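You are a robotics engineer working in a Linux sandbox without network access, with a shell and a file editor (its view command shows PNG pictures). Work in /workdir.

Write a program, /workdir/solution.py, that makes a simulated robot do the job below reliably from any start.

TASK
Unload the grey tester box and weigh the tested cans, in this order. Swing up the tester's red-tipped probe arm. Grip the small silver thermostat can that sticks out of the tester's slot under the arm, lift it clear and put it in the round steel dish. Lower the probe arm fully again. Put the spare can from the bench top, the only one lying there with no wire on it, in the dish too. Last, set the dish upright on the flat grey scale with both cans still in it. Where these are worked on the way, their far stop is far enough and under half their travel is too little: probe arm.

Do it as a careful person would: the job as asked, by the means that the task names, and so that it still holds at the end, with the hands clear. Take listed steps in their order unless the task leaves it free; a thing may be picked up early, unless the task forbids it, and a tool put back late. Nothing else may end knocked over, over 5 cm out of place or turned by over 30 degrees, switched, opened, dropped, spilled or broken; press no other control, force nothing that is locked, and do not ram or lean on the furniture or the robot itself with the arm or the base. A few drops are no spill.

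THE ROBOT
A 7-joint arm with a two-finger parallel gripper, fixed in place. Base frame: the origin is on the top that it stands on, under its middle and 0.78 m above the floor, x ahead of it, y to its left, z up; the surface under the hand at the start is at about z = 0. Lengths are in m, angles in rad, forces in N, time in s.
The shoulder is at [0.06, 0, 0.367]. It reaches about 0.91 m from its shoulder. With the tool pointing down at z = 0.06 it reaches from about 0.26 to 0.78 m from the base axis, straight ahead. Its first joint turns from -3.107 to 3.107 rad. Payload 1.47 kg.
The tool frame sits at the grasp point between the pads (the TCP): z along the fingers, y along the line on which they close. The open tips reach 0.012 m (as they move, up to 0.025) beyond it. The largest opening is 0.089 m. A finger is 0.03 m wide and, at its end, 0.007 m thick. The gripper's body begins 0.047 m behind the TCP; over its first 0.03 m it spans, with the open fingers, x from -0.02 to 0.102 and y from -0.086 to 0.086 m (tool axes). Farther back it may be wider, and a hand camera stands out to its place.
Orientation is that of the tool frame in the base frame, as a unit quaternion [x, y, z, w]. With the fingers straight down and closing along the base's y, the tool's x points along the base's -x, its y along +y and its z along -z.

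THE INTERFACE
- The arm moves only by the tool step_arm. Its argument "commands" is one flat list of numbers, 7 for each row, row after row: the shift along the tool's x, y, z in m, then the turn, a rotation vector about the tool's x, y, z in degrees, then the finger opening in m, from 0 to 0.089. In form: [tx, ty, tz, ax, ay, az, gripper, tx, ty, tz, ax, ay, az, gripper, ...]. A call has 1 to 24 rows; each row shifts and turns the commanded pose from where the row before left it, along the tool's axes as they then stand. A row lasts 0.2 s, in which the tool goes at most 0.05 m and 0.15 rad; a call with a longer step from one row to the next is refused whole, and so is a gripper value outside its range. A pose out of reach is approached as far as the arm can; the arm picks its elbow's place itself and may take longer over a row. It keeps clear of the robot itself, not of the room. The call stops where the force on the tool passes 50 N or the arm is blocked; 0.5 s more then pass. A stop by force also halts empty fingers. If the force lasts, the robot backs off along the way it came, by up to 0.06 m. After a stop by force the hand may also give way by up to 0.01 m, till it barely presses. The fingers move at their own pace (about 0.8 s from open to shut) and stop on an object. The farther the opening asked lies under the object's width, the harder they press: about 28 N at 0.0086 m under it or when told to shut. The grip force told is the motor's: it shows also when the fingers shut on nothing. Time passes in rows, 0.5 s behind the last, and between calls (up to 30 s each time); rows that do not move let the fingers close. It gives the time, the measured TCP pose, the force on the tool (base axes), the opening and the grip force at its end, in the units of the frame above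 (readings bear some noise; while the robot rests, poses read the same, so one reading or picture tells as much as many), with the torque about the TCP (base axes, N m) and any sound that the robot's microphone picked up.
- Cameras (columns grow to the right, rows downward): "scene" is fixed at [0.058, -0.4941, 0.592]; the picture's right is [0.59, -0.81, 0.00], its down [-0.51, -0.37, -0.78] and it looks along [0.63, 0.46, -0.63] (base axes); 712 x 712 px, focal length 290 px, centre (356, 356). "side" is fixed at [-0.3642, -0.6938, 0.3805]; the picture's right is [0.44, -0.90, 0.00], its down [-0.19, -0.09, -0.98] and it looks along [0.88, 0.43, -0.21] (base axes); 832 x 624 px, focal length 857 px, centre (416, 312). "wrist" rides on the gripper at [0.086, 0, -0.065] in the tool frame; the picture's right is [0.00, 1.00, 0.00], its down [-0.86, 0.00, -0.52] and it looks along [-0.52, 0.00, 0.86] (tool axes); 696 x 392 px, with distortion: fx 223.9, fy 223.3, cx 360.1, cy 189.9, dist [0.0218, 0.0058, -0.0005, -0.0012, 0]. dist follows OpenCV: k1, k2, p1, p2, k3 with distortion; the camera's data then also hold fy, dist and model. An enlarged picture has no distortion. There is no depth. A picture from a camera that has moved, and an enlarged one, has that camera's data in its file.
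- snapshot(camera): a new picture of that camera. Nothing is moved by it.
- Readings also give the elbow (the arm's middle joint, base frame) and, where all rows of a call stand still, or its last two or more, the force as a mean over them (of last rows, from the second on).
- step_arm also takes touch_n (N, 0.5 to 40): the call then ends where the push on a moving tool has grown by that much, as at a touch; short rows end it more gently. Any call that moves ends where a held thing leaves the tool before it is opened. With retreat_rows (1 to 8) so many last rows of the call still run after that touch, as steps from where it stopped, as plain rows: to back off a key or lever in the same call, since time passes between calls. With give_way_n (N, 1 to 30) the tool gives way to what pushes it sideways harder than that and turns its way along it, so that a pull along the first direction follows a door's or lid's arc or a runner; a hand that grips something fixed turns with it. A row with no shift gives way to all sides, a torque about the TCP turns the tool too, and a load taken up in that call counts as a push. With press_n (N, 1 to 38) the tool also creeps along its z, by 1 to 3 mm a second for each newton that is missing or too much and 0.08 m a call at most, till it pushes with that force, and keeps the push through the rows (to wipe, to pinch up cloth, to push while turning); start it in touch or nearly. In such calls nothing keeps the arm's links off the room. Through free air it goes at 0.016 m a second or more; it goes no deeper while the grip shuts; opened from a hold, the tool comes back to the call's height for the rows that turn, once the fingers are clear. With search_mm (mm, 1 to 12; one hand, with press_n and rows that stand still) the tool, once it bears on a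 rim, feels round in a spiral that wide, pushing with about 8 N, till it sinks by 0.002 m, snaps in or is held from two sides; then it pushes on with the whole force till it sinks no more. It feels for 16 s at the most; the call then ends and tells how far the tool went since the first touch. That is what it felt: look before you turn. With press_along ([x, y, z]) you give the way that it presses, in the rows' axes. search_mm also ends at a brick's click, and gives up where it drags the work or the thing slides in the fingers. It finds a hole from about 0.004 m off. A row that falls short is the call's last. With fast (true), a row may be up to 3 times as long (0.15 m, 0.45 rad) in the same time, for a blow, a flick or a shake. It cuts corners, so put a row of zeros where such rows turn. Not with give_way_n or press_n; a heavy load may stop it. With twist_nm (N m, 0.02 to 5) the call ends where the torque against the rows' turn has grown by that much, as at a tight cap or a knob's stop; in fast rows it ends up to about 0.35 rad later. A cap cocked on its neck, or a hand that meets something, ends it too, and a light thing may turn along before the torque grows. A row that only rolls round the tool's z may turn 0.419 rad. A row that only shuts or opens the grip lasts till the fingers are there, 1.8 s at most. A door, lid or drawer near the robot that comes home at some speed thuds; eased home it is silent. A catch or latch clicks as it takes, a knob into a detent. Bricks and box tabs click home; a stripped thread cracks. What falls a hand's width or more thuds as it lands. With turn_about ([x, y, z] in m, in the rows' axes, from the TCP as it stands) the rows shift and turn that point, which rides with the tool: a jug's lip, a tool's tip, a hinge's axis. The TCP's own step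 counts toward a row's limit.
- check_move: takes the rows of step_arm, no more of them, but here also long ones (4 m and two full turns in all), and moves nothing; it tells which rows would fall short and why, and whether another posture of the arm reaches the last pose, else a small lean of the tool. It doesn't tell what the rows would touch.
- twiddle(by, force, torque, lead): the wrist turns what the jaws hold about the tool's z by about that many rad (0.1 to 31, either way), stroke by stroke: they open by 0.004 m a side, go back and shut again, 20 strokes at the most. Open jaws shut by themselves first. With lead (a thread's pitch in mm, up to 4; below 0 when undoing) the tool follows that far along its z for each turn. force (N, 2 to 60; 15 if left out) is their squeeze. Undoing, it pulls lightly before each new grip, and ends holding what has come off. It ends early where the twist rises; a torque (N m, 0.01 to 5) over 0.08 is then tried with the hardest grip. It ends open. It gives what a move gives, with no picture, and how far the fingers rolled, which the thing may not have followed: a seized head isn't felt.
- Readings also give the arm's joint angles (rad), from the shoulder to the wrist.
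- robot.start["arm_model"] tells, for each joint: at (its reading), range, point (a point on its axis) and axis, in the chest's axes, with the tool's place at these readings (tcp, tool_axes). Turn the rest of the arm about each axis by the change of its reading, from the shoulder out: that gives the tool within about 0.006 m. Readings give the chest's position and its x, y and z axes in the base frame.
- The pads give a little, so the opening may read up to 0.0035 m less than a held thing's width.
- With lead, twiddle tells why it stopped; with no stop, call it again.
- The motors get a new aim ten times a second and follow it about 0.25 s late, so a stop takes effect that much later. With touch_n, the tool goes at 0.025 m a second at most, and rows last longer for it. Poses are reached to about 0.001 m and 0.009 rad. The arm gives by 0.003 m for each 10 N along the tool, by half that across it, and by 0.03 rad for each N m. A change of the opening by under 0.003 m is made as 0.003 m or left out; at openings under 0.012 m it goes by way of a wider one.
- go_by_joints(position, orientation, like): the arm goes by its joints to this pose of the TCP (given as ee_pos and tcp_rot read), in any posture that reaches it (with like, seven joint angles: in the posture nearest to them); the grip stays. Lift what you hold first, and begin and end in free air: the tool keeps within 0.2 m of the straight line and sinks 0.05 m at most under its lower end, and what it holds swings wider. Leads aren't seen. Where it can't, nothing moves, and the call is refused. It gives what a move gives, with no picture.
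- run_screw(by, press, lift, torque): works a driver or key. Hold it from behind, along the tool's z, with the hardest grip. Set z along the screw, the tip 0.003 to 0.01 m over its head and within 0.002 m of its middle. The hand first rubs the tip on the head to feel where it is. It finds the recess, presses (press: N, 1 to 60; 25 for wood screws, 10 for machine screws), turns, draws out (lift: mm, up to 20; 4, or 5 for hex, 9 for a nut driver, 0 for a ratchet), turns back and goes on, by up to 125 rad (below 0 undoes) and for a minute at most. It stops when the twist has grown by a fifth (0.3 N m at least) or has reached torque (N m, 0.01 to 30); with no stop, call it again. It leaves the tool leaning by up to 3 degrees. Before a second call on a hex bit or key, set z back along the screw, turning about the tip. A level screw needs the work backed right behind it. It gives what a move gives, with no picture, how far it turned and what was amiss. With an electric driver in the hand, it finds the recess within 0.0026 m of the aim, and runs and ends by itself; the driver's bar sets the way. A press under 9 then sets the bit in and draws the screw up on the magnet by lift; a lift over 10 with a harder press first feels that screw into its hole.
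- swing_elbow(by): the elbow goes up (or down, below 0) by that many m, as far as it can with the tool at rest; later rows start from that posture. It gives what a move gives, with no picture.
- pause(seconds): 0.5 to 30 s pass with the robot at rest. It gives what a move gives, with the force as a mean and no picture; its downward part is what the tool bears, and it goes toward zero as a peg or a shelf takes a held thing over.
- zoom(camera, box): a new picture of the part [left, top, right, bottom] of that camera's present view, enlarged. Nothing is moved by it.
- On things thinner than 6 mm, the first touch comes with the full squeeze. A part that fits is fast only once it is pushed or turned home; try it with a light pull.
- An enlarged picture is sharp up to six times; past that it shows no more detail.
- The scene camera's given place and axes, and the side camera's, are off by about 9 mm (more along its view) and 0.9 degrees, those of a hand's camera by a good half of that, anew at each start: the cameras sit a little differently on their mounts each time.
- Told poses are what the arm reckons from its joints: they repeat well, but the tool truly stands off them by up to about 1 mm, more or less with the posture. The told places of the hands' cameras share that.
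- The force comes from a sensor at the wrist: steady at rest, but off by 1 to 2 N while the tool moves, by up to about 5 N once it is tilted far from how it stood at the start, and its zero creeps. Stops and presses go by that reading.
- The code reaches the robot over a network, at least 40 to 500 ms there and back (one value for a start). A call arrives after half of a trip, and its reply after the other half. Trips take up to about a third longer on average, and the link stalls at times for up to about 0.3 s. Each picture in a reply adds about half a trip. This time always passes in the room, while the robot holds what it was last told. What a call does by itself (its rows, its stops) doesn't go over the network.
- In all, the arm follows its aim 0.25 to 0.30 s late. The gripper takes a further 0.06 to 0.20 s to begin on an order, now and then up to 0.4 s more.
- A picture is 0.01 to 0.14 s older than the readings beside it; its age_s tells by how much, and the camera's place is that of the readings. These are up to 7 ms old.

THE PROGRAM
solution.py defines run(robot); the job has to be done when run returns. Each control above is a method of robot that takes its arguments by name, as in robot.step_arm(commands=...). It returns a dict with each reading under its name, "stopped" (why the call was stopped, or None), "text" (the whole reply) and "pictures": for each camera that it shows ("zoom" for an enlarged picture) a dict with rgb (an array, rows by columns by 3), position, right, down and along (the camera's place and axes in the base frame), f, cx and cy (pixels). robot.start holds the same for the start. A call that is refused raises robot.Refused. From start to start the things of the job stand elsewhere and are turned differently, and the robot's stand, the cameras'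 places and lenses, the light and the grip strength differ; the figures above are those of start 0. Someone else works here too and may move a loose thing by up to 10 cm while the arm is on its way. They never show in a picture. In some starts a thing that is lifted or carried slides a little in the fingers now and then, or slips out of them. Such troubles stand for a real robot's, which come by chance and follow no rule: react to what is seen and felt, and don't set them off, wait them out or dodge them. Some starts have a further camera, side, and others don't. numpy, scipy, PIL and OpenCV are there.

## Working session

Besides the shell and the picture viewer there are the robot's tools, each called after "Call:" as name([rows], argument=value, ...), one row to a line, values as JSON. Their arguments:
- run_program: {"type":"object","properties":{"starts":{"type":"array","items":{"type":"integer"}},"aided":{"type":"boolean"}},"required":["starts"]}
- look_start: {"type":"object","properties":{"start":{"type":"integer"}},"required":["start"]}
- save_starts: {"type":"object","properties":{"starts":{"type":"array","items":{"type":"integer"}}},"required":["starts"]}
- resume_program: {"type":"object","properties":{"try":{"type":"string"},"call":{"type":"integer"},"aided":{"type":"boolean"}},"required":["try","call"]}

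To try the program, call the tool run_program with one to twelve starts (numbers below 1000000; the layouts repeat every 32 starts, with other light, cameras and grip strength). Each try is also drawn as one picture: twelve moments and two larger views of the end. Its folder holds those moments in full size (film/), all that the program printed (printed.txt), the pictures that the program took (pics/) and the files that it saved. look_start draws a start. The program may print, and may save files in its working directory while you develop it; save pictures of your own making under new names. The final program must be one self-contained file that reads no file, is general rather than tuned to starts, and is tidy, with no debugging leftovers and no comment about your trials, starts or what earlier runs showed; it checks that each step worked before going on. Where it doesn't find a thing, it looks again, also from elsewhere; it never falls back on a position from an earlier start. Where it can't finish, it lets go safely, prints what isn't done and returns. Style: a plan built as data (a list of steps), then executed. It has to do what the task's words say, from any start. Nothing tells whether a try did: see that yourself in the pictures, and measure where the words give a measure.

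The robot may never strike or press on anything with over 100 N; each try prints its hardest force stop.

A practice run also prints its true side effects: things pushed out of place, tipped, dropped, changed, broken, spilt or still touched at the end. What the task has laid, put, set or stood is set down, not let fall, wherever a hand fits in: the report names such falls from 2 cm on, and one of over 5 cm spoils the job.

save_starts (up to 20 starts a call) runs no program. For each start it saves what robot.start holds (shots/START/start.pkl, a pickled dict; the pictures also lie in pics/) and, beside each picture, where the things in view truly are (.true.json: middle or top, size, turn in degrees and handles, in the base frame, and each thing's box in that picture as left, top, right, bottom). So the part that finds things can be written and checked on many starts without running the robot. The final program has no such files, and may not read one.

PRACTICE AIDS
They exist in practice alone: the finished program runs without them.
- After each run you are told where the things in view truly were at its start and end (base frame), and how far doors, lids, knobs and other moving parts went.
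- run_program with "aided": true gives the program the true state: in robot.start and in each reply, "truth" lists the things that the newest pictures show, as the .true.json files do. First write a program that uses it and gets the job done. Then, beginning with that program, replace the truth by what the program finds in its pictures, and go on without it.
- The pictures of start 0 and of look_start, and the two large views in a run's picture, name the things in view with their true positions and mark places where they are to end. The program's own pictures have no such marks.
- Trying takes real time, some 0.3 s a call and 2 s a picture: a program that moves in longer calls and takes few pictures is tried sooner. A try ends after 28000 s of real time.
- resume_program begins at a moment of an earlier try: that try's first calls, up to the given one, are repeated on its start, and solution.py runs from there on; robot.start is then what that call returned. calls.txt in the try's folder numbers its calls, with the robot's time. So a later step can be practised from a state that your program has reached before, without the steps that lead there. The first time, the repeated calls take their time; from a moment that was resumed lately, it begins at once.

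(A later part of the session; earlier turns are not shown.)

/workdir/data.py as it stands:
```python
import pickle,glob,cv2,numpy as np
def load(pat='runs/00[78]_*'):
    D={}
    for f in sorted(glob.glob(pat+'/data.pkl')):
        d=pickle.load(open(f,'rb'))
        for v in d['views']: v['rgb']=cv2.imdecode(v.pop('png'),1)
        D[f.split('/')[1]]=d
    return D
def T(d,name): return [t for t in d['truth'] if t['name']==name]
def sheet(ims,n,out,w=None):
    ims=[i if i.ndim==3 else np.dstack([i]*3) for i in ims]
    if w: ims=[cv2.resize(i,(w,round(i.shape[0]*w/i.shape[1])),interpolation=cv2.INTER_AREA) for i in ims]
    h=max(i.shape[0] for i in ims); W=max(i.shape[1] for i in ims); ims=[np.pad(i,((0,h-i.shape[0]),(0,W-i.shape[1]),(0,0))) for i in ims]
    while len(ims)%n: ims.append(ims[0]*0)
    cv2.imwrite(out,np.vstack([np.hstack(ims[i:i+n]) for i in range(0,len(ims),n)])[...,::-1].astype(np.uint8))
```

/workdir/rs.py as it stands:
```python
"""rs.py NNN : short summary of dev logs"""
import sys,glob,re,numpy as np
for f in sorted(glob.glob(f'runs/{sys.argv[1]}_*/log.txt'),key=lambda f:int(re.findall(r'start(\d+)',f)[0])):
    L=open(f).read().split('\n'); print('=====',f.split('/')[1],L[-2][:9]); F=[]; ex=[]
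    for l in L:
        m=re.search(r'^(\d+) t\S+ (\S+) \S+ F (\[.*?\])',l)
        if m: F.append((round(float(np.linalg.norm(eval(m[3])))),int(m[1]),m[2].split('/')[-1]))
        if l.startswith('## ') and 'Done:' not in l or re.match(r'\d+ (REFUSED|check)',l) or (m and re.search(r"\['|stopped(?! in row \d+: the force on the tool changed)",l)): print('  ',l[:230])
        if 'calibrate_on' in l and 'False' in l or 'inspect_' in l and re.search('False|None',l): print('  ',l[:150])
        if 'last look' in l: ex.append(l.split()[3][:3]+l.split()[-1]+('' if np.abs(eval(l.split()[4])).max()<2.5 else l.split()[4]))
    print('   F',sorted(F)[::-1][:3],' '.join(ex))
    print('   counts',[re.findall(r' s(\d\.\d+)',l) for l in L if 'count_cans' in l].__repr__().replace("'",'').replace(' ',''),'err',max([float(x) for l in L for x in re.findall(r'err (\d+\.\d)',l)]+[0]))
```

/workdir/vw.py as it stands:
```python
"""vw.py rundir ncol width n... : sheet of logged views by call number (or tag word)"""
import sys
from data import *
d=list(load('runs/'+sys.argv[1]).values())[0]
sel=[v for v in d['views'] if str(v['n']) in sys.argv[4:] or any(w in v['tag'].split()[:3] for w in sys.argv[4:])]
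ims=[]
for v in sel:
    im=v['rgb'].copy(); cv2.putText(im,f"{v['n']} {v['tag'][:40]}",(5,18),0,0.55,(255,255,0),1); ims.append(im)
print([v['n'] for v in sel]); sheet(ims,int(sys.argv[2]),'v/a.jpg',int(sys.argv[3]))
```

Call:
run_program(starts=[10,12,13,14,15,16,17,18,19], aided=true)

```text
start 10: the program ran to its end; ended at 383 s after 241 calls; force stops 0; side effects: none; picture: runs/015_start10/film.png
truly, at the start (base frame, m): probe arm middle [0.575, 0.245, 0.081], turned to -3.0 degrees (shut -3.0, open 100.0); thermostat can middle [0.565, 0.255, 0.06], turned 0.0 degrees; steel parts dish middle [0.551, -0.033, 0.021], turned -6.0 degrees; thermostat can middle [0.384, 0.114, 0.009], turned -115.0 degrees; counting scale pan top [0.756, 0.053, 0.018], turned 0.0 degrees; test key middle [0.635, 0.23, 0.055], slid to -0.0 (shut 0.0, open 0.004); sleeve middle [0.331, 0.247, 0.019], turned 17.0 degrees; sleeve middle [0.371, 0.262, 0.005], turned -92.0 degrees; sleeve middle [0.363, 0.264, 0.007], turned 37.0 degrees; sleeve middle [0.317, 0.237, 0.008], turned -77.0 degrees; sleeve middle [0.311, 0.223, 0.006], turned 104.0 degrees; sleeve middle [0.322, 0.268, 0.011], turned 113.0 degrees; tester power switch middle [0.68, 0.22, 0.058], slid to 0.0 (shut 0.0, open 0.018); sleeve middle [0.324, 0.273, 0.006], turned -89.0 degrees; sleeve middle [0.327, 0.285, 0.009], turned -29.0 degrees; sleeve middle [0.351, 0.293, 0.005], turned -94.0 degrees
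truly, at the end (base frame, m): probe arm middle [0.575, 0.245, 0.081], turned to -3.0 degrees (shut -3.0, open 100.0); thermostat can middle [0.756, 0.071, 0.041], turned -3.0 degrees; steel parts dish middle [0.755, 0.053, 0.039], turned -9.0 degrees; thermostat can middle [0.753, 0.034, 0.041], turned -119.0 degrees; counting scale pan top [0.756, 0.053, 0.018], turned 0.0 degrees; tester power switch middle [0.68, 0.22, 0.058], slid to 0.0 (shut 0.0, open 0.018); counting scale middle [0.756, 0.035, 0.009], turned 0.0 degrees; test key middle [0.635, 0.23, 0.055], slid to -0.0 (shut 0.0, open 0.004); counting scale tare button middle [0.811, -0.051, 0.019], slid to -0.0 (shut 0.0, open 0.002); marker pen middle [0.836, 0.23, 0.009], turned 90.0 degrees; insulating tape middle [0.826, 0.36, 0.01], turned 0.0 degrees; thermostat can middle [0.679, 0.482, 0.167], turned -25.0 degrees; sleeve middle [0.371, 0.262, 0.005], turned -92.0 degrees; rubber stamp middle [1.06, 0.26, 0.159], turned 0.0 degrees; sleeve middle [0.363, 0.264, 0.007], turned 37.0 degrees; sleeve middle [0.331, 0.247, 0.019], turned 17.0 degrees
truly, parts that move: probe arm turns from -3 (shut) to 100 (open) degrees: -3 at the start, -3 to 100 on the way, -3 at the end; test key slides from 0 (shut) to 4 (open) mm: -0 at the start, -0 to -0 on the way, -0 at the end; tester power switch slides from 0 (shut) to 18 (open) mm: 0 at the start, 0 to 0 on the way, 0 at the end; top second small parts cabinet drawer slides from 0 (shut) to 125 (open) mm: 0 at the start, 0 to 0 on the way, 0 at the end; top left small parts cabinet drawer slides from 0 (shut) to 125 (open) mm: 0 at the start, 0 to 0 on the way, 0 at the end; top third small parts cabinet drawer slides from 0 (shut) to 125 (open) mm: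 0 at the start, 0 to 0 on the way, 0 at the end; counting scale tare button slides from 0 (shut) to 2 (open) mm: -0 at the start, -0 to -0 on the way, -0 at the end; second second small parts cabinet drawer slides from 0 (shut) to 125 (open) mm: 0 at the start, 0 to 0 on the way, 0 at the end

start 12: the program ran to its end; ended at 351 s after 234 calls; force stops 0; side effects: none; picture: runs/015_start12/film.png
truly, at the start (base frame, m): probe arm middle [0.625, 0.245, 0.081], turned to -3.0 degrees (shut -3.0, open 100.0); thermostat can middle [0.615, 0.255, 0.06], turned 0.0 degrees; steel parts dish middle [0.535, 0.034, 0.021], turned -180.0 degrees; thermostat can middle [0.348, -0.066, 0.009], turned -156.0 degrees; counting scale pan top [0.77, 0.01, 0.018], turned 0.0 degrees
truly, at the end (base frame, m): probe arm middle [0.625, 0.245, 0.081], turned to -3.0 degrees (shut -3.0, open 100.0); thermostat can middle [0.768, -0.01, 0.041], turned -3.0 degrees; steel parts dish middle [0.769, 0.008, 0.039], turned 178.0 degrees; thermostat can middle [0.768, 0.026, 0.041], turned -99.0 degrees; counting scale pan top [0.77, 0.01, 0.018], turned 0.0 degrees; counting scale middle [0.77, -0.008, 0.009], turned 0.0 degrees; tester power switch middle [0.73, 0.22, 0.058], slid to 0.0 (shut 0.0, open 0.018); test key middle [0.685, 0.23, 0.055], slid to -0.0 (shut 0.0, open 0.004); counting scale tare button middle [0.825, -0.094, 0.019], slid to -0.0 (shut 0.0, open 0.002); marker pen middle [0.85, 0.187, 0.009], turned 90.0 degrees; insulating tape middle [0.84, 0.317, 0.01], turned 0.0 degrees; sleeve middle [0.421, 0.262, 0.005], turned -92.0 degrees; sleeve middle [0.413, 0.264, 0.007], turned 37.0 degrees; sleeve middle [0.381, 0.247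, 0.019], turned 17.0 degrees; sleeve middle [0.367, 0.237, 0.008], turned -77.0 degrees; sleeve middle [0.361, 0.223, 0.006], turned 104.0 degrees
truly, parts that move: probe arm turns from -3 (shut) to 100 (open) degrees: -3 at the start, -3 to 100 on the way, -3 at the end; test key slides from 0 (shut) to 4 (open) mm: -0 at the start, -0 to -0 on the way, -0 at the end; tester power switch slides from 0 (shut) to 18 (open) mm: 0 at the start, 0 to 0 on the way, 0 at the end; top second small parts cabinet drawer slides from 0 (shut) to 125 (open) mm: 0 at the start, 0 to 0 on the way, 0 at the end; top left small parts cabinet drawer slides from 0 (shut) to 125 (open) mm: 0 at the start, 0 to 0 on the way, 0 at the end; top third small parts cabinet drawer slides from 0 (shut) to 125 (open) mm: 0 at the start, 0 to 0 on the way, 0 at the end; counting scale tare button slides from 0 (shut) to 2 (open) mm: -0 at the start, -0 to -0 on the way, -0 at the end; second left small parts cabinet drawer slides from 0 (shut) to 125 (open) mm: 0 at the start, 0 to 0 on the way, 0 at the end

start 13: the program ran to its end; ended at 351 s after 238 calls; force stops 0; side effects: none; picture: runs/015_start13/film.png
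truly, at the start (base frame, m): probe arm middle [0.525, 0.195, 0.081], turned to -3.0 degrees (shut -3.0, open 100.0); thermostat can middle [0.515, 0.205, 0.06], turned 0.0 degrees; steel parts dish middle [0.493, -0.072, 0.021], turned -82.0 degrees; thermostat can middle [0.226, 0.093, 0.009], turned 54.0 degrees; counting scale pan top [0.714, 0.003, 0.018], turned 0.0 degrees; top left small parts cabinet drawer middle [0.435, 0.475, 0.248], slid to 0.0 (shut 0.0, open 0.125); second left small parts cabinet drawer middle [0.435, 0.475, 0.175], slid to 0.0 (shut 0.0, open 0.125); top second small parts cabinet drawer middle [0.532, 0.475, 0.248], slid to 0.0 (shut 0.0, open 0.125); sleeve middle [0.281, 0.197, 0.019], turned 17.0 degrees; sleeve middle [0.277, 0.235, 0.009], turned -29.0 degrees; sleeve middle [0.301, 0.243, 0.005], turned -94.0 degrees; sleeve middle [0.284, 0.243, 0.006], turned -92.0 degrees; sleeve middle [0.272, 0.218, 0.011], turned 113.0 degrees; third left small parts cabinet drawer middle [0.435, 0.475, 0.102], slid to 0.0 (shut 0.0, open 0.125); sleeve middle [0.313, 0.214, 0.007], turned 37.0 degrees; sleeve middle [0.321, 0.212, 0.005], turned -92.0 degrees
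truly, at the end (base frame, m): probe arm middle [0.525, 0.195, 0.081], turned to -3.0 degrees (shut -3.0, open 100.0); thermostat can middle [0.714, -0.016, 0.041], turned -30.0 degrees; steel parts dish middle [0.714, 0.002, 0.039], turned -83.0 degrees; thermostat can middle [0.715, 0.018, 0.041], turned 53.0 degrees; counting scale pan top [0.714, 0.003, 0.018], turned 0.0 degrees; tester power switch middle [0.63, 0.17, 0.058], slid to 0.0 (shut 0.0, open 0.018); counting scale middle [0.714, -0.015, 0.009], turned 0.0 degrees; test key middle [0.585, 0.18, 0.055], slid to -0.0 (shut 0.0, open 0.004); counting scale tare button middle [0.769, -0.101, 0.019], slid to -0.0 (shut 0.0, open 0.002); marker pen middle [0.794, 0.18, 0.009], turned 90.0 degrees; insulating tape middle [0.784, 0.31, 0.01], turned 0.0 degrees; thermostat can middle [0.629, 0.432, 0.167], turned -25.0 degrees; rubber stamp middle [1.01, 0.21, 0.159], turned 0.0 degrees; sleeve middle [0.321, 0.212, 0.005], turned -92.0 degrees; sleeve middle [0.313, 0.214, 0.007], turned 37.0 degrees; sleeve middle [0.281, 0.197, 0.019], turned 17.0 degrees
truly, parts that move: probe arm turns from -3 (shut) to 100 (open) degrees: -3 at the start, -3 to 100 on the way, -3 at the end; top left small parts cabinet drawer slides from 0 (shut) to 125 (open) mm: 0 at the start, 0 to 0 on the way, 0 at the end; second left small parts cabinet drawer slides from 0 (shut) to 125 (open) mm: 0 at the start, 0 to 0 on the way, 0 at the end; top second small parts cabinet drawer slides from 0 (shut) to 125 (open) mm: 0 at the start, 0 to 0 on the way, 0 at the end; third left small parts cabinet drawer slides from 0 (shut) to 125 (open) mm: 0 at the start, 0 to 0 on the way, 0 at the end; test key slides from 0 (shut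) to 4 (open) mm: -0 at the start, -0 to -0 on the way, -0 at the end; tester power switch slides from 0 (shut) to 18 (open) mm: 0 at the start, 0 to 0 on the way, 0 at the end; top third small parts cabinet drawer slides from 0 (shut) to 125 (open) mm: 0 at the start, 0 to 0 on the way, 0 at the end

start 14: the program ran to its end; ended at 402 s after 241 calls; force stops 0; side effects: none; picture: runs/015_start14/film.png
truly, at the start (base frame, m): probe arm middle [0.525, 0.195, 0.081], turned to -3.0 degrees (shut -3.0, open 100.0); thermostat can middle [0.515, 0.205, 0.06], turned 0.0 degrees; steel parts dish middle [0.43, -0.055, 0.021], turned 103.0 degrees; thermostat can middle [0.267, -0.092, 0.009], turned 114.0 degrees; counting scale pan top [0.67, 0.05, 0.018], turned 0.0 degrees
truly, at the end (base frame, m): probe arm middle [0.525, 0.195, 0.081], turned to -3.0 degrees (shut -3.0, open 100.0); thermostat can middle [0.67, 0.032, 0.041], turned -29.0 degrees; steel parts dish middle [0.67, 0.051, 0.039], turned 105.0 degrees; thermostat can middle [0.67, 0.068, 0.041], turned 87.0 degrees; counting scale pan top [0.67, 0.05, 0.018], turned 0.0 degrees; tester power switch middle [0.63, 0.17, 0.058], slid to 0.0 (shut 0.0, open 0.018); test key middle [0.585, 0.18, 0.055], slid to -0.0 (shut 0.0, open 0.004); counting scale middle [0.67, 0.032, 0.009], turned 0.0 degrees; counting scale tare button middle [0.725, -0.054, 0.019], slid to -0.0 (shut 0.0, open 0.002); marker pen middle [0.75, 0.227, 0.009], turned 90.0 degrees; thermostat can middle [0.629, 0.432, 0.167], turned -25.0 degrees; sleeve middle [0.321, 0.212, 0.005], turned -92.0 degrees; insulating tape middle [0.74, 0.357, 0.01], turned 0.0 degrees; sleeve middle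 [0.313, 0.214, 0.007], turned 37.0 degrees; sleeve middle [0.281, 0.197, 0.019], turned 17.0 degrees; sleeve middle [0.301, 0.243, 0.005], turned -94.0 degrees
truly, parts that move: probe arm turns from -3 (shut) to 100 (open) degrees: -3 at the start, -3 to 100 on the way, -3 at the end; test key slides from 0 (shut) to 4 (open) mm: -0 at the start, -0 to -0 on the way, -0 at the end; tester power switch slides from 0 (shut) to 18 (open) mm: 0 at the start, 0 to 0 on the way, 0 at the end; top second small parts cabinet drawer slides from 0 (shut) to 125 (open) mm: 0 at the start, 0 to 0 on the way, 0 at the end; top third small parts cabinet drawer slides from 0 (shut) to 125 (open) mm: 0 at the start, 0 to 0 on the way, 0 at the end; top left small parts cabinet drawer slides from 0 (shut) to 125 (open) mm: 0 at the start, 0 to 0 on the way, 0 at the end; second second small parts cabinet drawer slides from 0 (shut) to 125 (open) mm: 0 at the start, 0 to 0 on the way, 0 at the end; top right small parts cabinet drawer slides from 0 (shut) to 125 (open) mm: 0 at the start, 0 to 0 on the way, 0 at the end

start 15: the program ran to its end; ended at 328 s after 242 calls; force stops 0; side effects: none; picture: runs/015_start15/film.png
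truly, at the start (base frame, m): probe arm middle [0.575, 0.245, 0.081], turned to -3.0 degrees (shut -3.0, open 100.0); thermostat can middle [0.565, 0.255, 0.06], turned 0.0 degrees; steel parts dish middle [0.505, 0.101, 0.021], turned 101.0 degrees; thermostat can middle [0.342, -0.047, 0.009], turned 41.0 degrees; counting scale pan top [0.72, 0.078, 0.018], turned 0.0 degrees; test key middle [0.635, 0.23, 0.055], slid to -0.0 (shut 0.0, open 0.004); tester power switch middle [0.68, 0.22, 0.058], slid to 0.0 (shut 0.0, open 0.018); counting scale middle [0.72, 0.06, 0.009], turned 0.0 degrees; sleeve middle [0.331, 0.247, 0.019], turned 17.0 degrees; sleeve middle [0.311, 0.223, 0.006], turned 104.0 degrees; sleeve middle [0.371, 0.262, 0.005], turned -92.0 degrees; sleeve middle [0.317, 0.237, 0.008], turned -77.0 degrees; sleeve middle [0.363, 0.264, 0.007], turned 37.0 degrees
truly, at the end (base frame, m): probe arm middle [0.575, 0.245, 0.081], turned to -3.0 degrees (shut -3.0, open 100.0); thermostat can middle [0.721, 0.061, 0.041], turned 0.0 degrees; steel parts dish middle [0.72, 0.079, 0.039], turned 101.0 degrees; thermostat can middle [0.74, 0.098, 0.041], turned 41.0 degrees; counting scale pan top [0.72, 0.078, 0.018], turned 0.0 degrees; tester power switch middle [0.68, 0.22, 0.058], slid to 0.0 (shut 0.0, open 0.018); test key middle [0.635, 0.23, 0.055], slid to -0.0 (shut 0.0, open 0.004); counting scale middle [0.72, 0.06, 0.009], turned 0.0 degrees; counting scale tare button middle [0.775, -0.026, 0.019], slid to -0.0 (shut 0.0, open 0.002); marker pen middle [0.8, 0.255, 0.009], turned 90.0 degrees; insulating tape middle [0.79, 0.385, 0.01], turned 0.0 degrees; sleeve middle [0.371, 0.262, 0.005], turned -92.0 degrees; sleeve middle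 [0.363, 0.264, 0.007], turned 37.0 degrees; sleeve middle [0.331, 0.247, 0.019], turned 17.0 degrees; sleeve middle [0.317, 0.237, 0.008], turned -77.0 degrees; sleeve middle [0.351, 0.293, 0.005], turned -94.0 degrees
truly, parts that move: probe arm turns from -3 (shut) to 100 (open) degrees: -3 at the start, -3 to 100 on the way, -3 at the end; test key slides from 0 (shut) to 4 (open) mm: -0 at the start, -0 to -0 on the way, -0 at the end; tester power switch slides from 0 (shut) to 18 (open) mm: 0 at the start, 0 to 0 on the way, 0 at the end; top second small parts cabinet drawer slides from 0 (shut) to 125 (open) mm: 0 at the start, 0 to 0 on the way, 0 at the end; top left small parts cabinet drawer slides from 0 (shut) to 125 (open) mm: 0 at the start, 0 to 0 on the way, 0 at the end; top third small parts cabinet drawer slides from 0 (shut) to 125 (open) mm: 0 at the start, 0 to 0 on the way, 0 at the end; counting scale tare button slides from 0 (shut) to 2 (open) mm: -0 at the start, -0 to -0 on the way, -0 at the end; second second small parts cabinet drawer slides from 0 (shut) to 125 (open) mm: 0 at the start, 0 to 0 on the way, 0 at the end

start 16: the program ran to its end; ended at 376 s after 277 calls; force stops 0; side effects: none; picture: runs/015_start16/film.png
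truly, at the start (base frame, m): probe arm middle [0.575, 0.245, 0.081], turned to -3.0 degrees (shut -3.0, open 100.0); thermostat can middle [0.565, 0.255, 0.06], turned 0.0 degrees; steel parts dish middle [0.469, 0.045, 0.021], turned 171.0 degrees; thermostat can middle [0.407, -0.083, 0.009], turned -91.0 degrees; counting scale pan top [0.655, 0.053, 0.018], turned 0.0 degrees; top left small parts cabinet drawer middle [0.484, 0.525, 0.248], slid to 0.0 (shut 0.0, open 0.125); second left small parts cabinet drawer middle [0.484, 0.525, 0.175], slid to 0.0 (shut 0.0, open 0.125); green parts bin middle [0.3, 0.494, 0.063], turned 0.0 degrees; sleeve middle [0.327, 0.285, 0.009], turned -29.0 degrees; thermostat middle [0.199, 0.327, 0.009], turned 82.0 degrees; sleeve middle [0.331, 0.247, 0.019], turned 17.0 degrees; sleeve middle [0.322, 0.268, 0.011], turned 113.0 degrees; sleeve middle [0.334, 0.293, 0.006], turned -92.0 degrees; sleeve middle [0.324, 0.273, 0.006], turned -89.0 degrees; sleeve middle [0.351, 0.293, 0.005], turned -94.0 degrees; thermostat middle [0.216, 0.259, 0.009], turned 91.0 degrees
truly, at the end (base frame, m): probe arm middle [0.575, 0.245, 0.081], turned to -3.0 degrees (shut -3.0, open 100.0); thermostat can middle [0.654, 0.038, 0.041], turned 1.0 degrees; steel parts dish middle [0.654, 0.056, 0.039], turned 173.0 degrees; thermostat can middle [0.655, 0.075, 0.041], turned -88.0 degrees; counting scale pan top [0.655, 0.053, 0.018], turned 0.0 degrees; counting scale middle [0.655, 0.035, 0.009], turned 0.0 degrees; test key middle [0.635, 0.23, 0.055], slid to -0.0 (shut 0.0, open 0.004); tester power switch middle [0.68, 0.22, 0.058], slid to 0.0 (shut 0.0, open 0.018); counting scale tare button middle [0.71, -0.051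, 0.019], slid to -0.0 (shut 0.0, open 0.002); marker pen middle [0.735, 0.23, 0.009], turned 90.0 degrees; sleeve middle [0.371, 0.262, 0.005], turned -92.0 degrees; sleeve middle [0.363, 0.264, 0.007], turned 37.0 degrees; sleeve middle [0.331, 0.247, 0.019], turned 17.0 degrees; sleeve middle [0.317, 0.237, 0.008], turned -77.0 degrees; sleeve middle [0.311, 0.223, 0.006], turned 104.0 degrees; insulating tape middle [0.725, 0.36, 0.01], turned 0.0 degrees
truly, parts that move: probe arm turns from -3 (shut) to 100 (open) degrees: -3 at the start, -3 to 100 on the way, -3 at the end; top left small parts cabinet drawer slides from 0 (shut) to 125 (open) mm: 0 at the start, 0 to 0 on the way, 0 at the end; second left small parts cabinet drawer slides from 0 (shut) to 125 (open) mm: 0 at the start, 0 to 0 on the way, 0 at the end; top second small parts cabinet drawer slides from 0 (shut) to 125 (open) mm: 0 at the start, 0 to 0 on the way, 0 at the end; test key slides from 0 (shut) to 4 (open) mm: -0 at the start, -0 to -0 on the way, -0 at the end; tester power switch slides from 0 (shut) to 18 (open) mm: 0 at the start, 0 to 0 on the way, 0 at the end; top third small parts cabinet drawer slides from 0 (shut) to 125 (open) mm: 0 at the start, 0 to 0 on the way, 0 at the end; counting scale tare button slides from 0 (shut) to 2 (open) mm: -0 at the start, -0 to -0 on the way, -0 at the end
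lower the probe arm: the probe arm stands at -8 degrees
lower the probe arm: the probe arm stands at -8 degrees

start 17: the program ran to its end; ended at 352 s after 244 calls; force stops 0; side effects: none; picture: runs/015_start17/film.png
truly, at the start (base frame, m): probe arm middle [0.575, 0.245, 0.081], turned to -3.0 degrees (shut -3.0, open 100.0); thermostat can middle [0.565, 0.255, 0.06], turned 0.0 degrees; steel parts dish middle [0.45, -0.013, 0.021], turned 78.0 degrees; thermostat can middle [0.276, 0.081, 0.009], turned 33.0 degrees; counting scale pan top [0.665, 0.053, 0.018], turned 0.0 degrees
truly, at the end (base frame, m): probe arm middle [0.575, 0.245, 0.081], turned to -3.0 degrees (shut -3.0, open 100.0); thermostat can middle [0.677, 0.066, 0.041], turned -3.0 degrees; steel parts dish middle [0.664, 0.052, 0.039], turned 74.0 degrees; thermostat can middle [0.661, 0.025, 0.041], turned 0.0 degrees; counting scale pan top [0.665, 0.053, 0.018], turned 0.0 degrees; counting scale middle [0.665, 0.035, 0.009], turned 0.0 degrees; test key middle [0.635, 0.23, 0.055], slid to -0.0 (shut 0.0, open 0.004); tester power switch middle [0.68, 0.22, 0.058], slid to 0.0 (shut 0.0, open 0.018); counting scale tare button middle [0.72, -0.051, 0.019], slid to -0.0 (shut 0.0, open 0.002); marker pen middle [0.745, 0.23, 0.009], turned 90.0 degrees; sleeve middle [0.371, 0.262, 0.005], turned -92.0 degrees; sleeve middle [0.363, 0.264, 0.007], turned 37.0 degrees; sleeve middle [0.331, 0.247, 0.019], turned 17.0 degrees; sleeve middle [0.317, 0.237, 0.008], turned -77.0 degrees; insulating tape middle [0.735, 0.36, 0.01], turned 0.0 degrees; sleeve middle [0.311, 0.223, 0.006], turned 104.0 degrees
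truly, parts that move: probe arm turns from -3 (shut) to 100 (open) degrees: -3 at the start, -3 to 100 on the way, -3 at the end; test key slides from 0 (shut) to 4 (open) mm: -0 at the start, -0 to -0 on the way, -0 at the end; tester power switch slides from 0 (shut) to 18 (open) mm: 0 at the start, 0 to 0 on the way, 0 at the end; top second small parts cabinet drawer slides from 0 (shut) to 125 (open) mm: 0 at the start, 0 to 0 on the way, 0 at the end; top left small parts cabinet drawer slides from 0 (shut) to 125 (open) mm: 0 at the start, 0 to 0 on the way, 0 at the end; top third small parts cabinet drawer slides from 0 (shut) to 125 (open) mm: 0 at the start, 0 to 0 on the way, 0 at the end; second second small parts cabinet drawer slides from 0 (shut) to 125 (open) mm: 0 at the start, 0 to 0 on the way, 0 at the end; second left small parts cabinet drawer slides from 0 (shut) to 125 (open) mm: 0 at the start, 0 to 0 on the way, 0 at the end

start 18: the program ran to its end; ended at 316 s after 242 calls; force stops 0; side effects: none; picture: runs/015_start18/film.png
truly, at the start (base frame, m): probe arm middle [0.575, 0.195, 0.081], turned to -3.0 degrees (shut -3.0, open 100.0); thermostat can middle [0.565, 0.205, 0.06], turned 0.0 degrees; steel parts dish middle [0.501, 0.035, 0.021], turned -75.0 degrees; thermostat can middle [0.51, -0.136, 0.009], turned -122.0 degrees; counting scale pan top [0.72, -0.049, 0.018], turned 0.0 degrees; top left small parts cabinet drawer middle [0.485, 0.475, 0.248], slid to 0.0 (shut 0.0, open 0.125); second left small parts cabinet drawer middle [0.485, 0.475, 0.175], slid to 0.0 (shut 0.0, open 0.125); top second small parts cabinet drawer middle [0.582, 0.475, 0.248], slid to 0.0 (shut 0.0, open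 0.125); sleeve middle [0.331, 0.197, 0.019], turned 17.0 degrees; sleeve middle [0.371, 0.212, 0.005], turned -92.0 degrees; sleeve middle [0.363, 0.214, 0.007], turned 37.0 degrees; second second small parts cabinet drawer middle [0.582, 0.475, 0.175], slid to 0.0 (shut 0.0, open 0.125); sleeve middle [0.327, 0.235, 0.009], turned -29.0 degrees; sleeve middle [0.322, 0.218, 0.011], turned 113.0 degrees; sleeve middle [0.351, 0.243, 0.005], turned -94.0 degrees; sleeve middle [0.334, 0.243, 0.006], turned -92.0 degrees
truly, at the end (base frame, m): probe arm middle [0.575, 0.195, 0.081], turned to -3.0 degrees (shut -3.0, open 100.0); thermostat can middle [0.738, -0.047, 0.041], turned 0.0 degrees; steel parts dish middle [0.721, -0.047, 0.039], turned -75.0 degrees; thermostat can middle [0.694, -0.048, 0.041], turned 178.0 degrees; counting scale pan top [0.72, -0.049, 0.018], turned 0.0 degrees; counting scale middle [0.72, -0.067, 0.009], turned 0.0 degrees; tester power switch middle [0.68, 0.17, 0.058], slid to 0.0 (shut 0.0, open 0.018); test key middle [0.635, 0.18, 0.055], slid to -0.0 (shut 0.0, open 0.004); counting scale tare button middle [0.775, -0.153, 0.019], slid to -0.0 (shut 0.0, open 0.002); marker pen middle [0.8, 0.128, 0.009], turned 90.0 degrees; insulating tape middle [0.79, 0.258, 0.01], turned 0.0 degrees; sleeve middle [0.371, 0.212, 0.005], turned -92.0 degrees; sleeve middle [0.363, 0.214, 0.007], turned 37.0 degrees; sleeve middle [0.331, 0.197, 0.019], turned 17.0 degrees; sleeve middle [0.317, 0.187, 0.008], turned -77.0 degrees; sleeve middle [0.311, 0.173, 0.006], turned 104.0 degrees
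truly, parts that move: probe arm turns from -3 (shut) to 100 (open) degrees: -3 at the start, -3 to 100 on the way, -3 at the end; top left small parts cabinet drawer slides from 0 (shut) to 125 (open) mm: 0 at the start, 0 to 0 on the way, 0 at the end; second left small parts cabinet drawer slides from 0 (shut) to 125 (open) mm: 0 at the start, 0 to 0 on the way, 0 at the end; top second small parts cabinet drawer slides from 0 (shut) to 125 (open) mm: 0 at the start, 0 to 0 on the way, 0 at the end; second second small parts cabinet drawer slides from 0 (shut) to 125 (open) mm: 0 at the start, 0 to 0 on the way, 0 at the end; test key slides from 0 (shut) to 4 (open) mm: -0 at the start, -0 to -0 on the way, -0 at the end; tester power switch slides from 0 (shut) to 18 (open) mm: 0 at the start, 0 to 0 on the way, 0 at the end; top third small parts cabinet drawer slides from 0 (shut) to 125 (open) mm: 0 at the start, 0 to 0 on the way, 0 at the end

start 19: the program ran to its end; ended at 320 s after 241 calls; force stops 0; side effects: none; picture: runs/015_start19/film.png
truly, at the start (base frame, m): probe arm middle [0.525, 0.195, 0.081], turned to -3.0 degrees (shut -3.0, open 100.0); thermostat can middle [0.515, 0.205, 0.06], turned 0.0 degrees; steel parts dish middle [0.442, -0.023, 0.021], turned -13.0 degrees; thermostat can middle [0.421, 0.083, 0.009], turned -6.0 degrees; counting scale pan top [0.67, 0.044, 0.018], turned 0.0 degrees; top left small parts cabinet drawer middle [0.434, 0.475, 0.248], slid to 0.0 (shut 0.0, open 0.125); sleeve middle [0.281, 0.197, 0.019], turned 17.0 degrees; sleeve middle [0.321, 0.212, 0.005], turned -92.0 degrees; sleeve middle [0.313, 0.214, 0.007], turned 37.0 degrees; sleeve middle [0.267, 0.187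, 0.008], turned -77.0 degrees; sleeve middle [0.272, 0.218, 0.011], turned 113.0 degrees; sleeve middle [0.261, 0.173, 0.006], turned 104.0 degrees; sleeve middle [0.277, 0.235, 0.009], turned -29.0 degrees; test key middle [0.585, 0.18, 0.055], slid to -0.0 (shut 0.0, open 0.004); top second small parts cabinet drawer middle [0.532, 0.475, 0.248], slid to 0.0 (shut 0.0, open 0.125); sleeve middle [0.301, 0.243, 0.005], turned -94.0 degrees
truly, at the end (base frame, m): probe arm middle [0.525, 0.195, 0.081], turned to -3.0 degrees (shut -3.0, open 100.0); thermostat can middle [0.672, 0.031, 0.041], turned -29.0 degrees; steel parts dish middle [0.671, 0.048, 0.039], turned -12.0 degrees; thermostat can middle [0.689, 0.069, 0.041], turned -36.0 degrees; counting scale pan top [0.67, 0.044, 0.018], turned 0.0 degrees; tester power switch middle [0.63, 0.17, 0.058], slid to 0.0 (shut 0.0, open 0.018); test key middle [0.585, 0.18, 0.055], slid to -0.0 (shut 0.0, open 0.004); counting scale middle [0.67, 0.026, 0.009], turned 0.0 degrees; counting scale tare button middle [0.725, -0.06, 0.019], slid to -0.0 (shut 0.0, open 0.002); marker pen middle [0.75, 0.221, 0.009], turned 90.0 degrees; sleeve middle [0.321, 0.212, 0.005], turned -92.0 degrees; insulating tape middle [0.74, 0.351, 0.01], turned 0.0 degrees; sleeve middle [0.313, 0.214, 0.007], turned 37.0 degrees; sleeve middle [0.281, 0.197, 0.019], turned 17.0 degrees; sleeve middle [0.301, 0.243, 0.005], turned -94.0 degrees; sleeve middle [0.267, 0.187, 0.008], turned -77.0 degrees
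truly, parts that move: probe arm turns from -3 (shut) to 100 (open) degrees: -3 at the start, -3 to 100 on the way, -3 at the end; top left small parts cabinet drawer slides from 0 (shut) to 125 (open) mm: 0 at the start, 0 to 0 on the way, 0 at the end; test key slides from 0 (shut) to 4 (open) mm: -0 at the start, -0 to -0 on the way, -0 at the end; top second small parts cabinet drawer slides from 0 (shut) to 125 (open) mm: 0 at the start, 0 to 0 on the way, 0 at the end; tester power switch slides from 0 (shut) to 18 (open) mm: 0 at the start, 0 to 0 on the way, 0 at the end; top third small parts cabinet drawer slides from 0 (shut) to 125 (open) mm: 0 at the start, 0 to 0 on the way, 0 at the end; second second small parts cabinet drawer slides from 0 (shut) to 125 (open) mm: 0 at the start, 0 to 0 on the way, 0 at the end; top right small parts cabinet drawer slides from 0 (shut) to 125 (open) mm: 0 at the start, 0 to 0 on the way, 0 at the end
```

```bash
cd /workdir; python3 rs.py 015 | grep -v REFUSED | cut -c1-160; grep -h see_probe runs/01[345]*/log.txt | grep '  >' | sed 's/.*float64(//; s/[])[]//g' | sort | uniq -c | sort -k2 -n | tr '\n' ';'; python3 vw.py 015_start16 3 460 see_probe
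```

```text
===== 015_start10 cpu 69.13
   F [(7, 55, 'swing_probe'), (5, 133, 'swing_probe'), (5, 132, 'swing_probe')] pic0.94 lay0.63 pic1.09 lay0.51 car0.69
   counts [[],[0.68],[0.68],[0.70,0.69],[0.71,0.67],[0.68,0.64]] err 2.5
===== 015_start12 cpu 75.89
   F [(18, 54, 'swing_probe'), (6, 130, 'swing_probe'), (5, 131, 'swing_probe')] pic0.97 lay0.7 pic1.04 lay0.67 car0.73[-0.8,-3.1,0.0]
   counts [[],[0.84],[0.81],[0.88,0.82],[0.90,0.82],[0.99,0.75]] err 2.4
===== 015_start13 cpu 69.53
   F [(20, 89, 'unload_tester'), (8, 54, 'swing_probe'), (6, 127, 'swing_probe')] pic0.97 lay0.65 pic1.03 lay0.56 car0.71
   counts [[],[0.88],[0.86],[0.86,0.82],[0.86,0.80],[0.89,0.67]] err 2.0
===== 015_start14 cpu 70.11
   F [(8, 128, 'swing_probe'), (8, 55, 'swing_probe'), (6, 127, 'swing_probe')] pic0.95 lay0.73 pic1.11 lay0.43 car0.65
   counts [[],[0.81],[0.81],[0.93,0.80],[0.97,0.80],[1.02,0.70]] err 1.6
===== 015_start15 cpu 75.93
   F [(16, 54, 'swing_probe'), (7, 133, 'swing_probe'), (6, 132, 'swing_probe')] pic0.93 lay0.72 pic1.06 lay0.7 car0.71
   counts [[],[0.84],[0.83],[0.89,0.85],[0.90,0.83],[0.93,0.70]] err 2.0
===== 015_start16 cpu 74.05
   ## lower the probe arm: the probe arm stands at -8 degrees
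   ## lower the probe arm: the probe arm stands at -8 degrees
   F [(16, 95, 'unload_tester'), (8, 55, 'swing_probe'), (6, 134, 'swing_probe')] pic0.9 lay0.69 pic1.08 lay0.39 car0.64
   counts [[],[0.81],[0.83],[0.89,0.80],[0.90,0.80],[0.93,0.70]] err 1.8
===== 015_start17 cpu 74.45
   F [(19, 94, 'unload_tester'), (6, 133, 'swing_probe'), (6, 132, 'swing_probe')] pic0.88 lay0.58 pic1.04 lay0.46 car0.64[0.5,-3.6,0.0]
   counts [[],[0.86],[0.87],[0.89,0.76],[0.85,0.76],[0.93,0.75]] err 2.4
===== 015_start18 cpu 77.26
   F [(14, 54, 'swing_probe'), (6, 130, 'swing_probe'), (6, 129, 'swing_probe')] pic0.9 lay0.67 pic1.11 lay0.49 car0.62
   counts [[],[0.92],[0.91],[0.92,0.63],[1.01,0.81],[0.86,0.74]] err 1.2
===== 015_start19 cpu 73.37
   F [(16, 53, 'swing_probe'), (6, 125, 'swing_probe'), (5, 124, 'swing_probe')] pic0.95 lay0.65 pic1.11 lay0.57 car0.7
   counts [[],[0.84],[0.88],[0.94,0.83],[0.94,0.88],[0.98,0.87]] err 2.4
      5 -8.0,-3.0;      1 -5.0,-3.0;      4 -4.5,-3.0;     11 -4.0,-3.0;     12 -3.5,-3.0;      3 -3.0,-3.0;      3 -2.5,-3.0;      1 -2.0,-3.0;      3 99.5,100.0;      9 100.0,100.0;     24 100.5,100.0;      1 101.0,100.0;[45, 66, 125, 143, 150, 168, 175]
```

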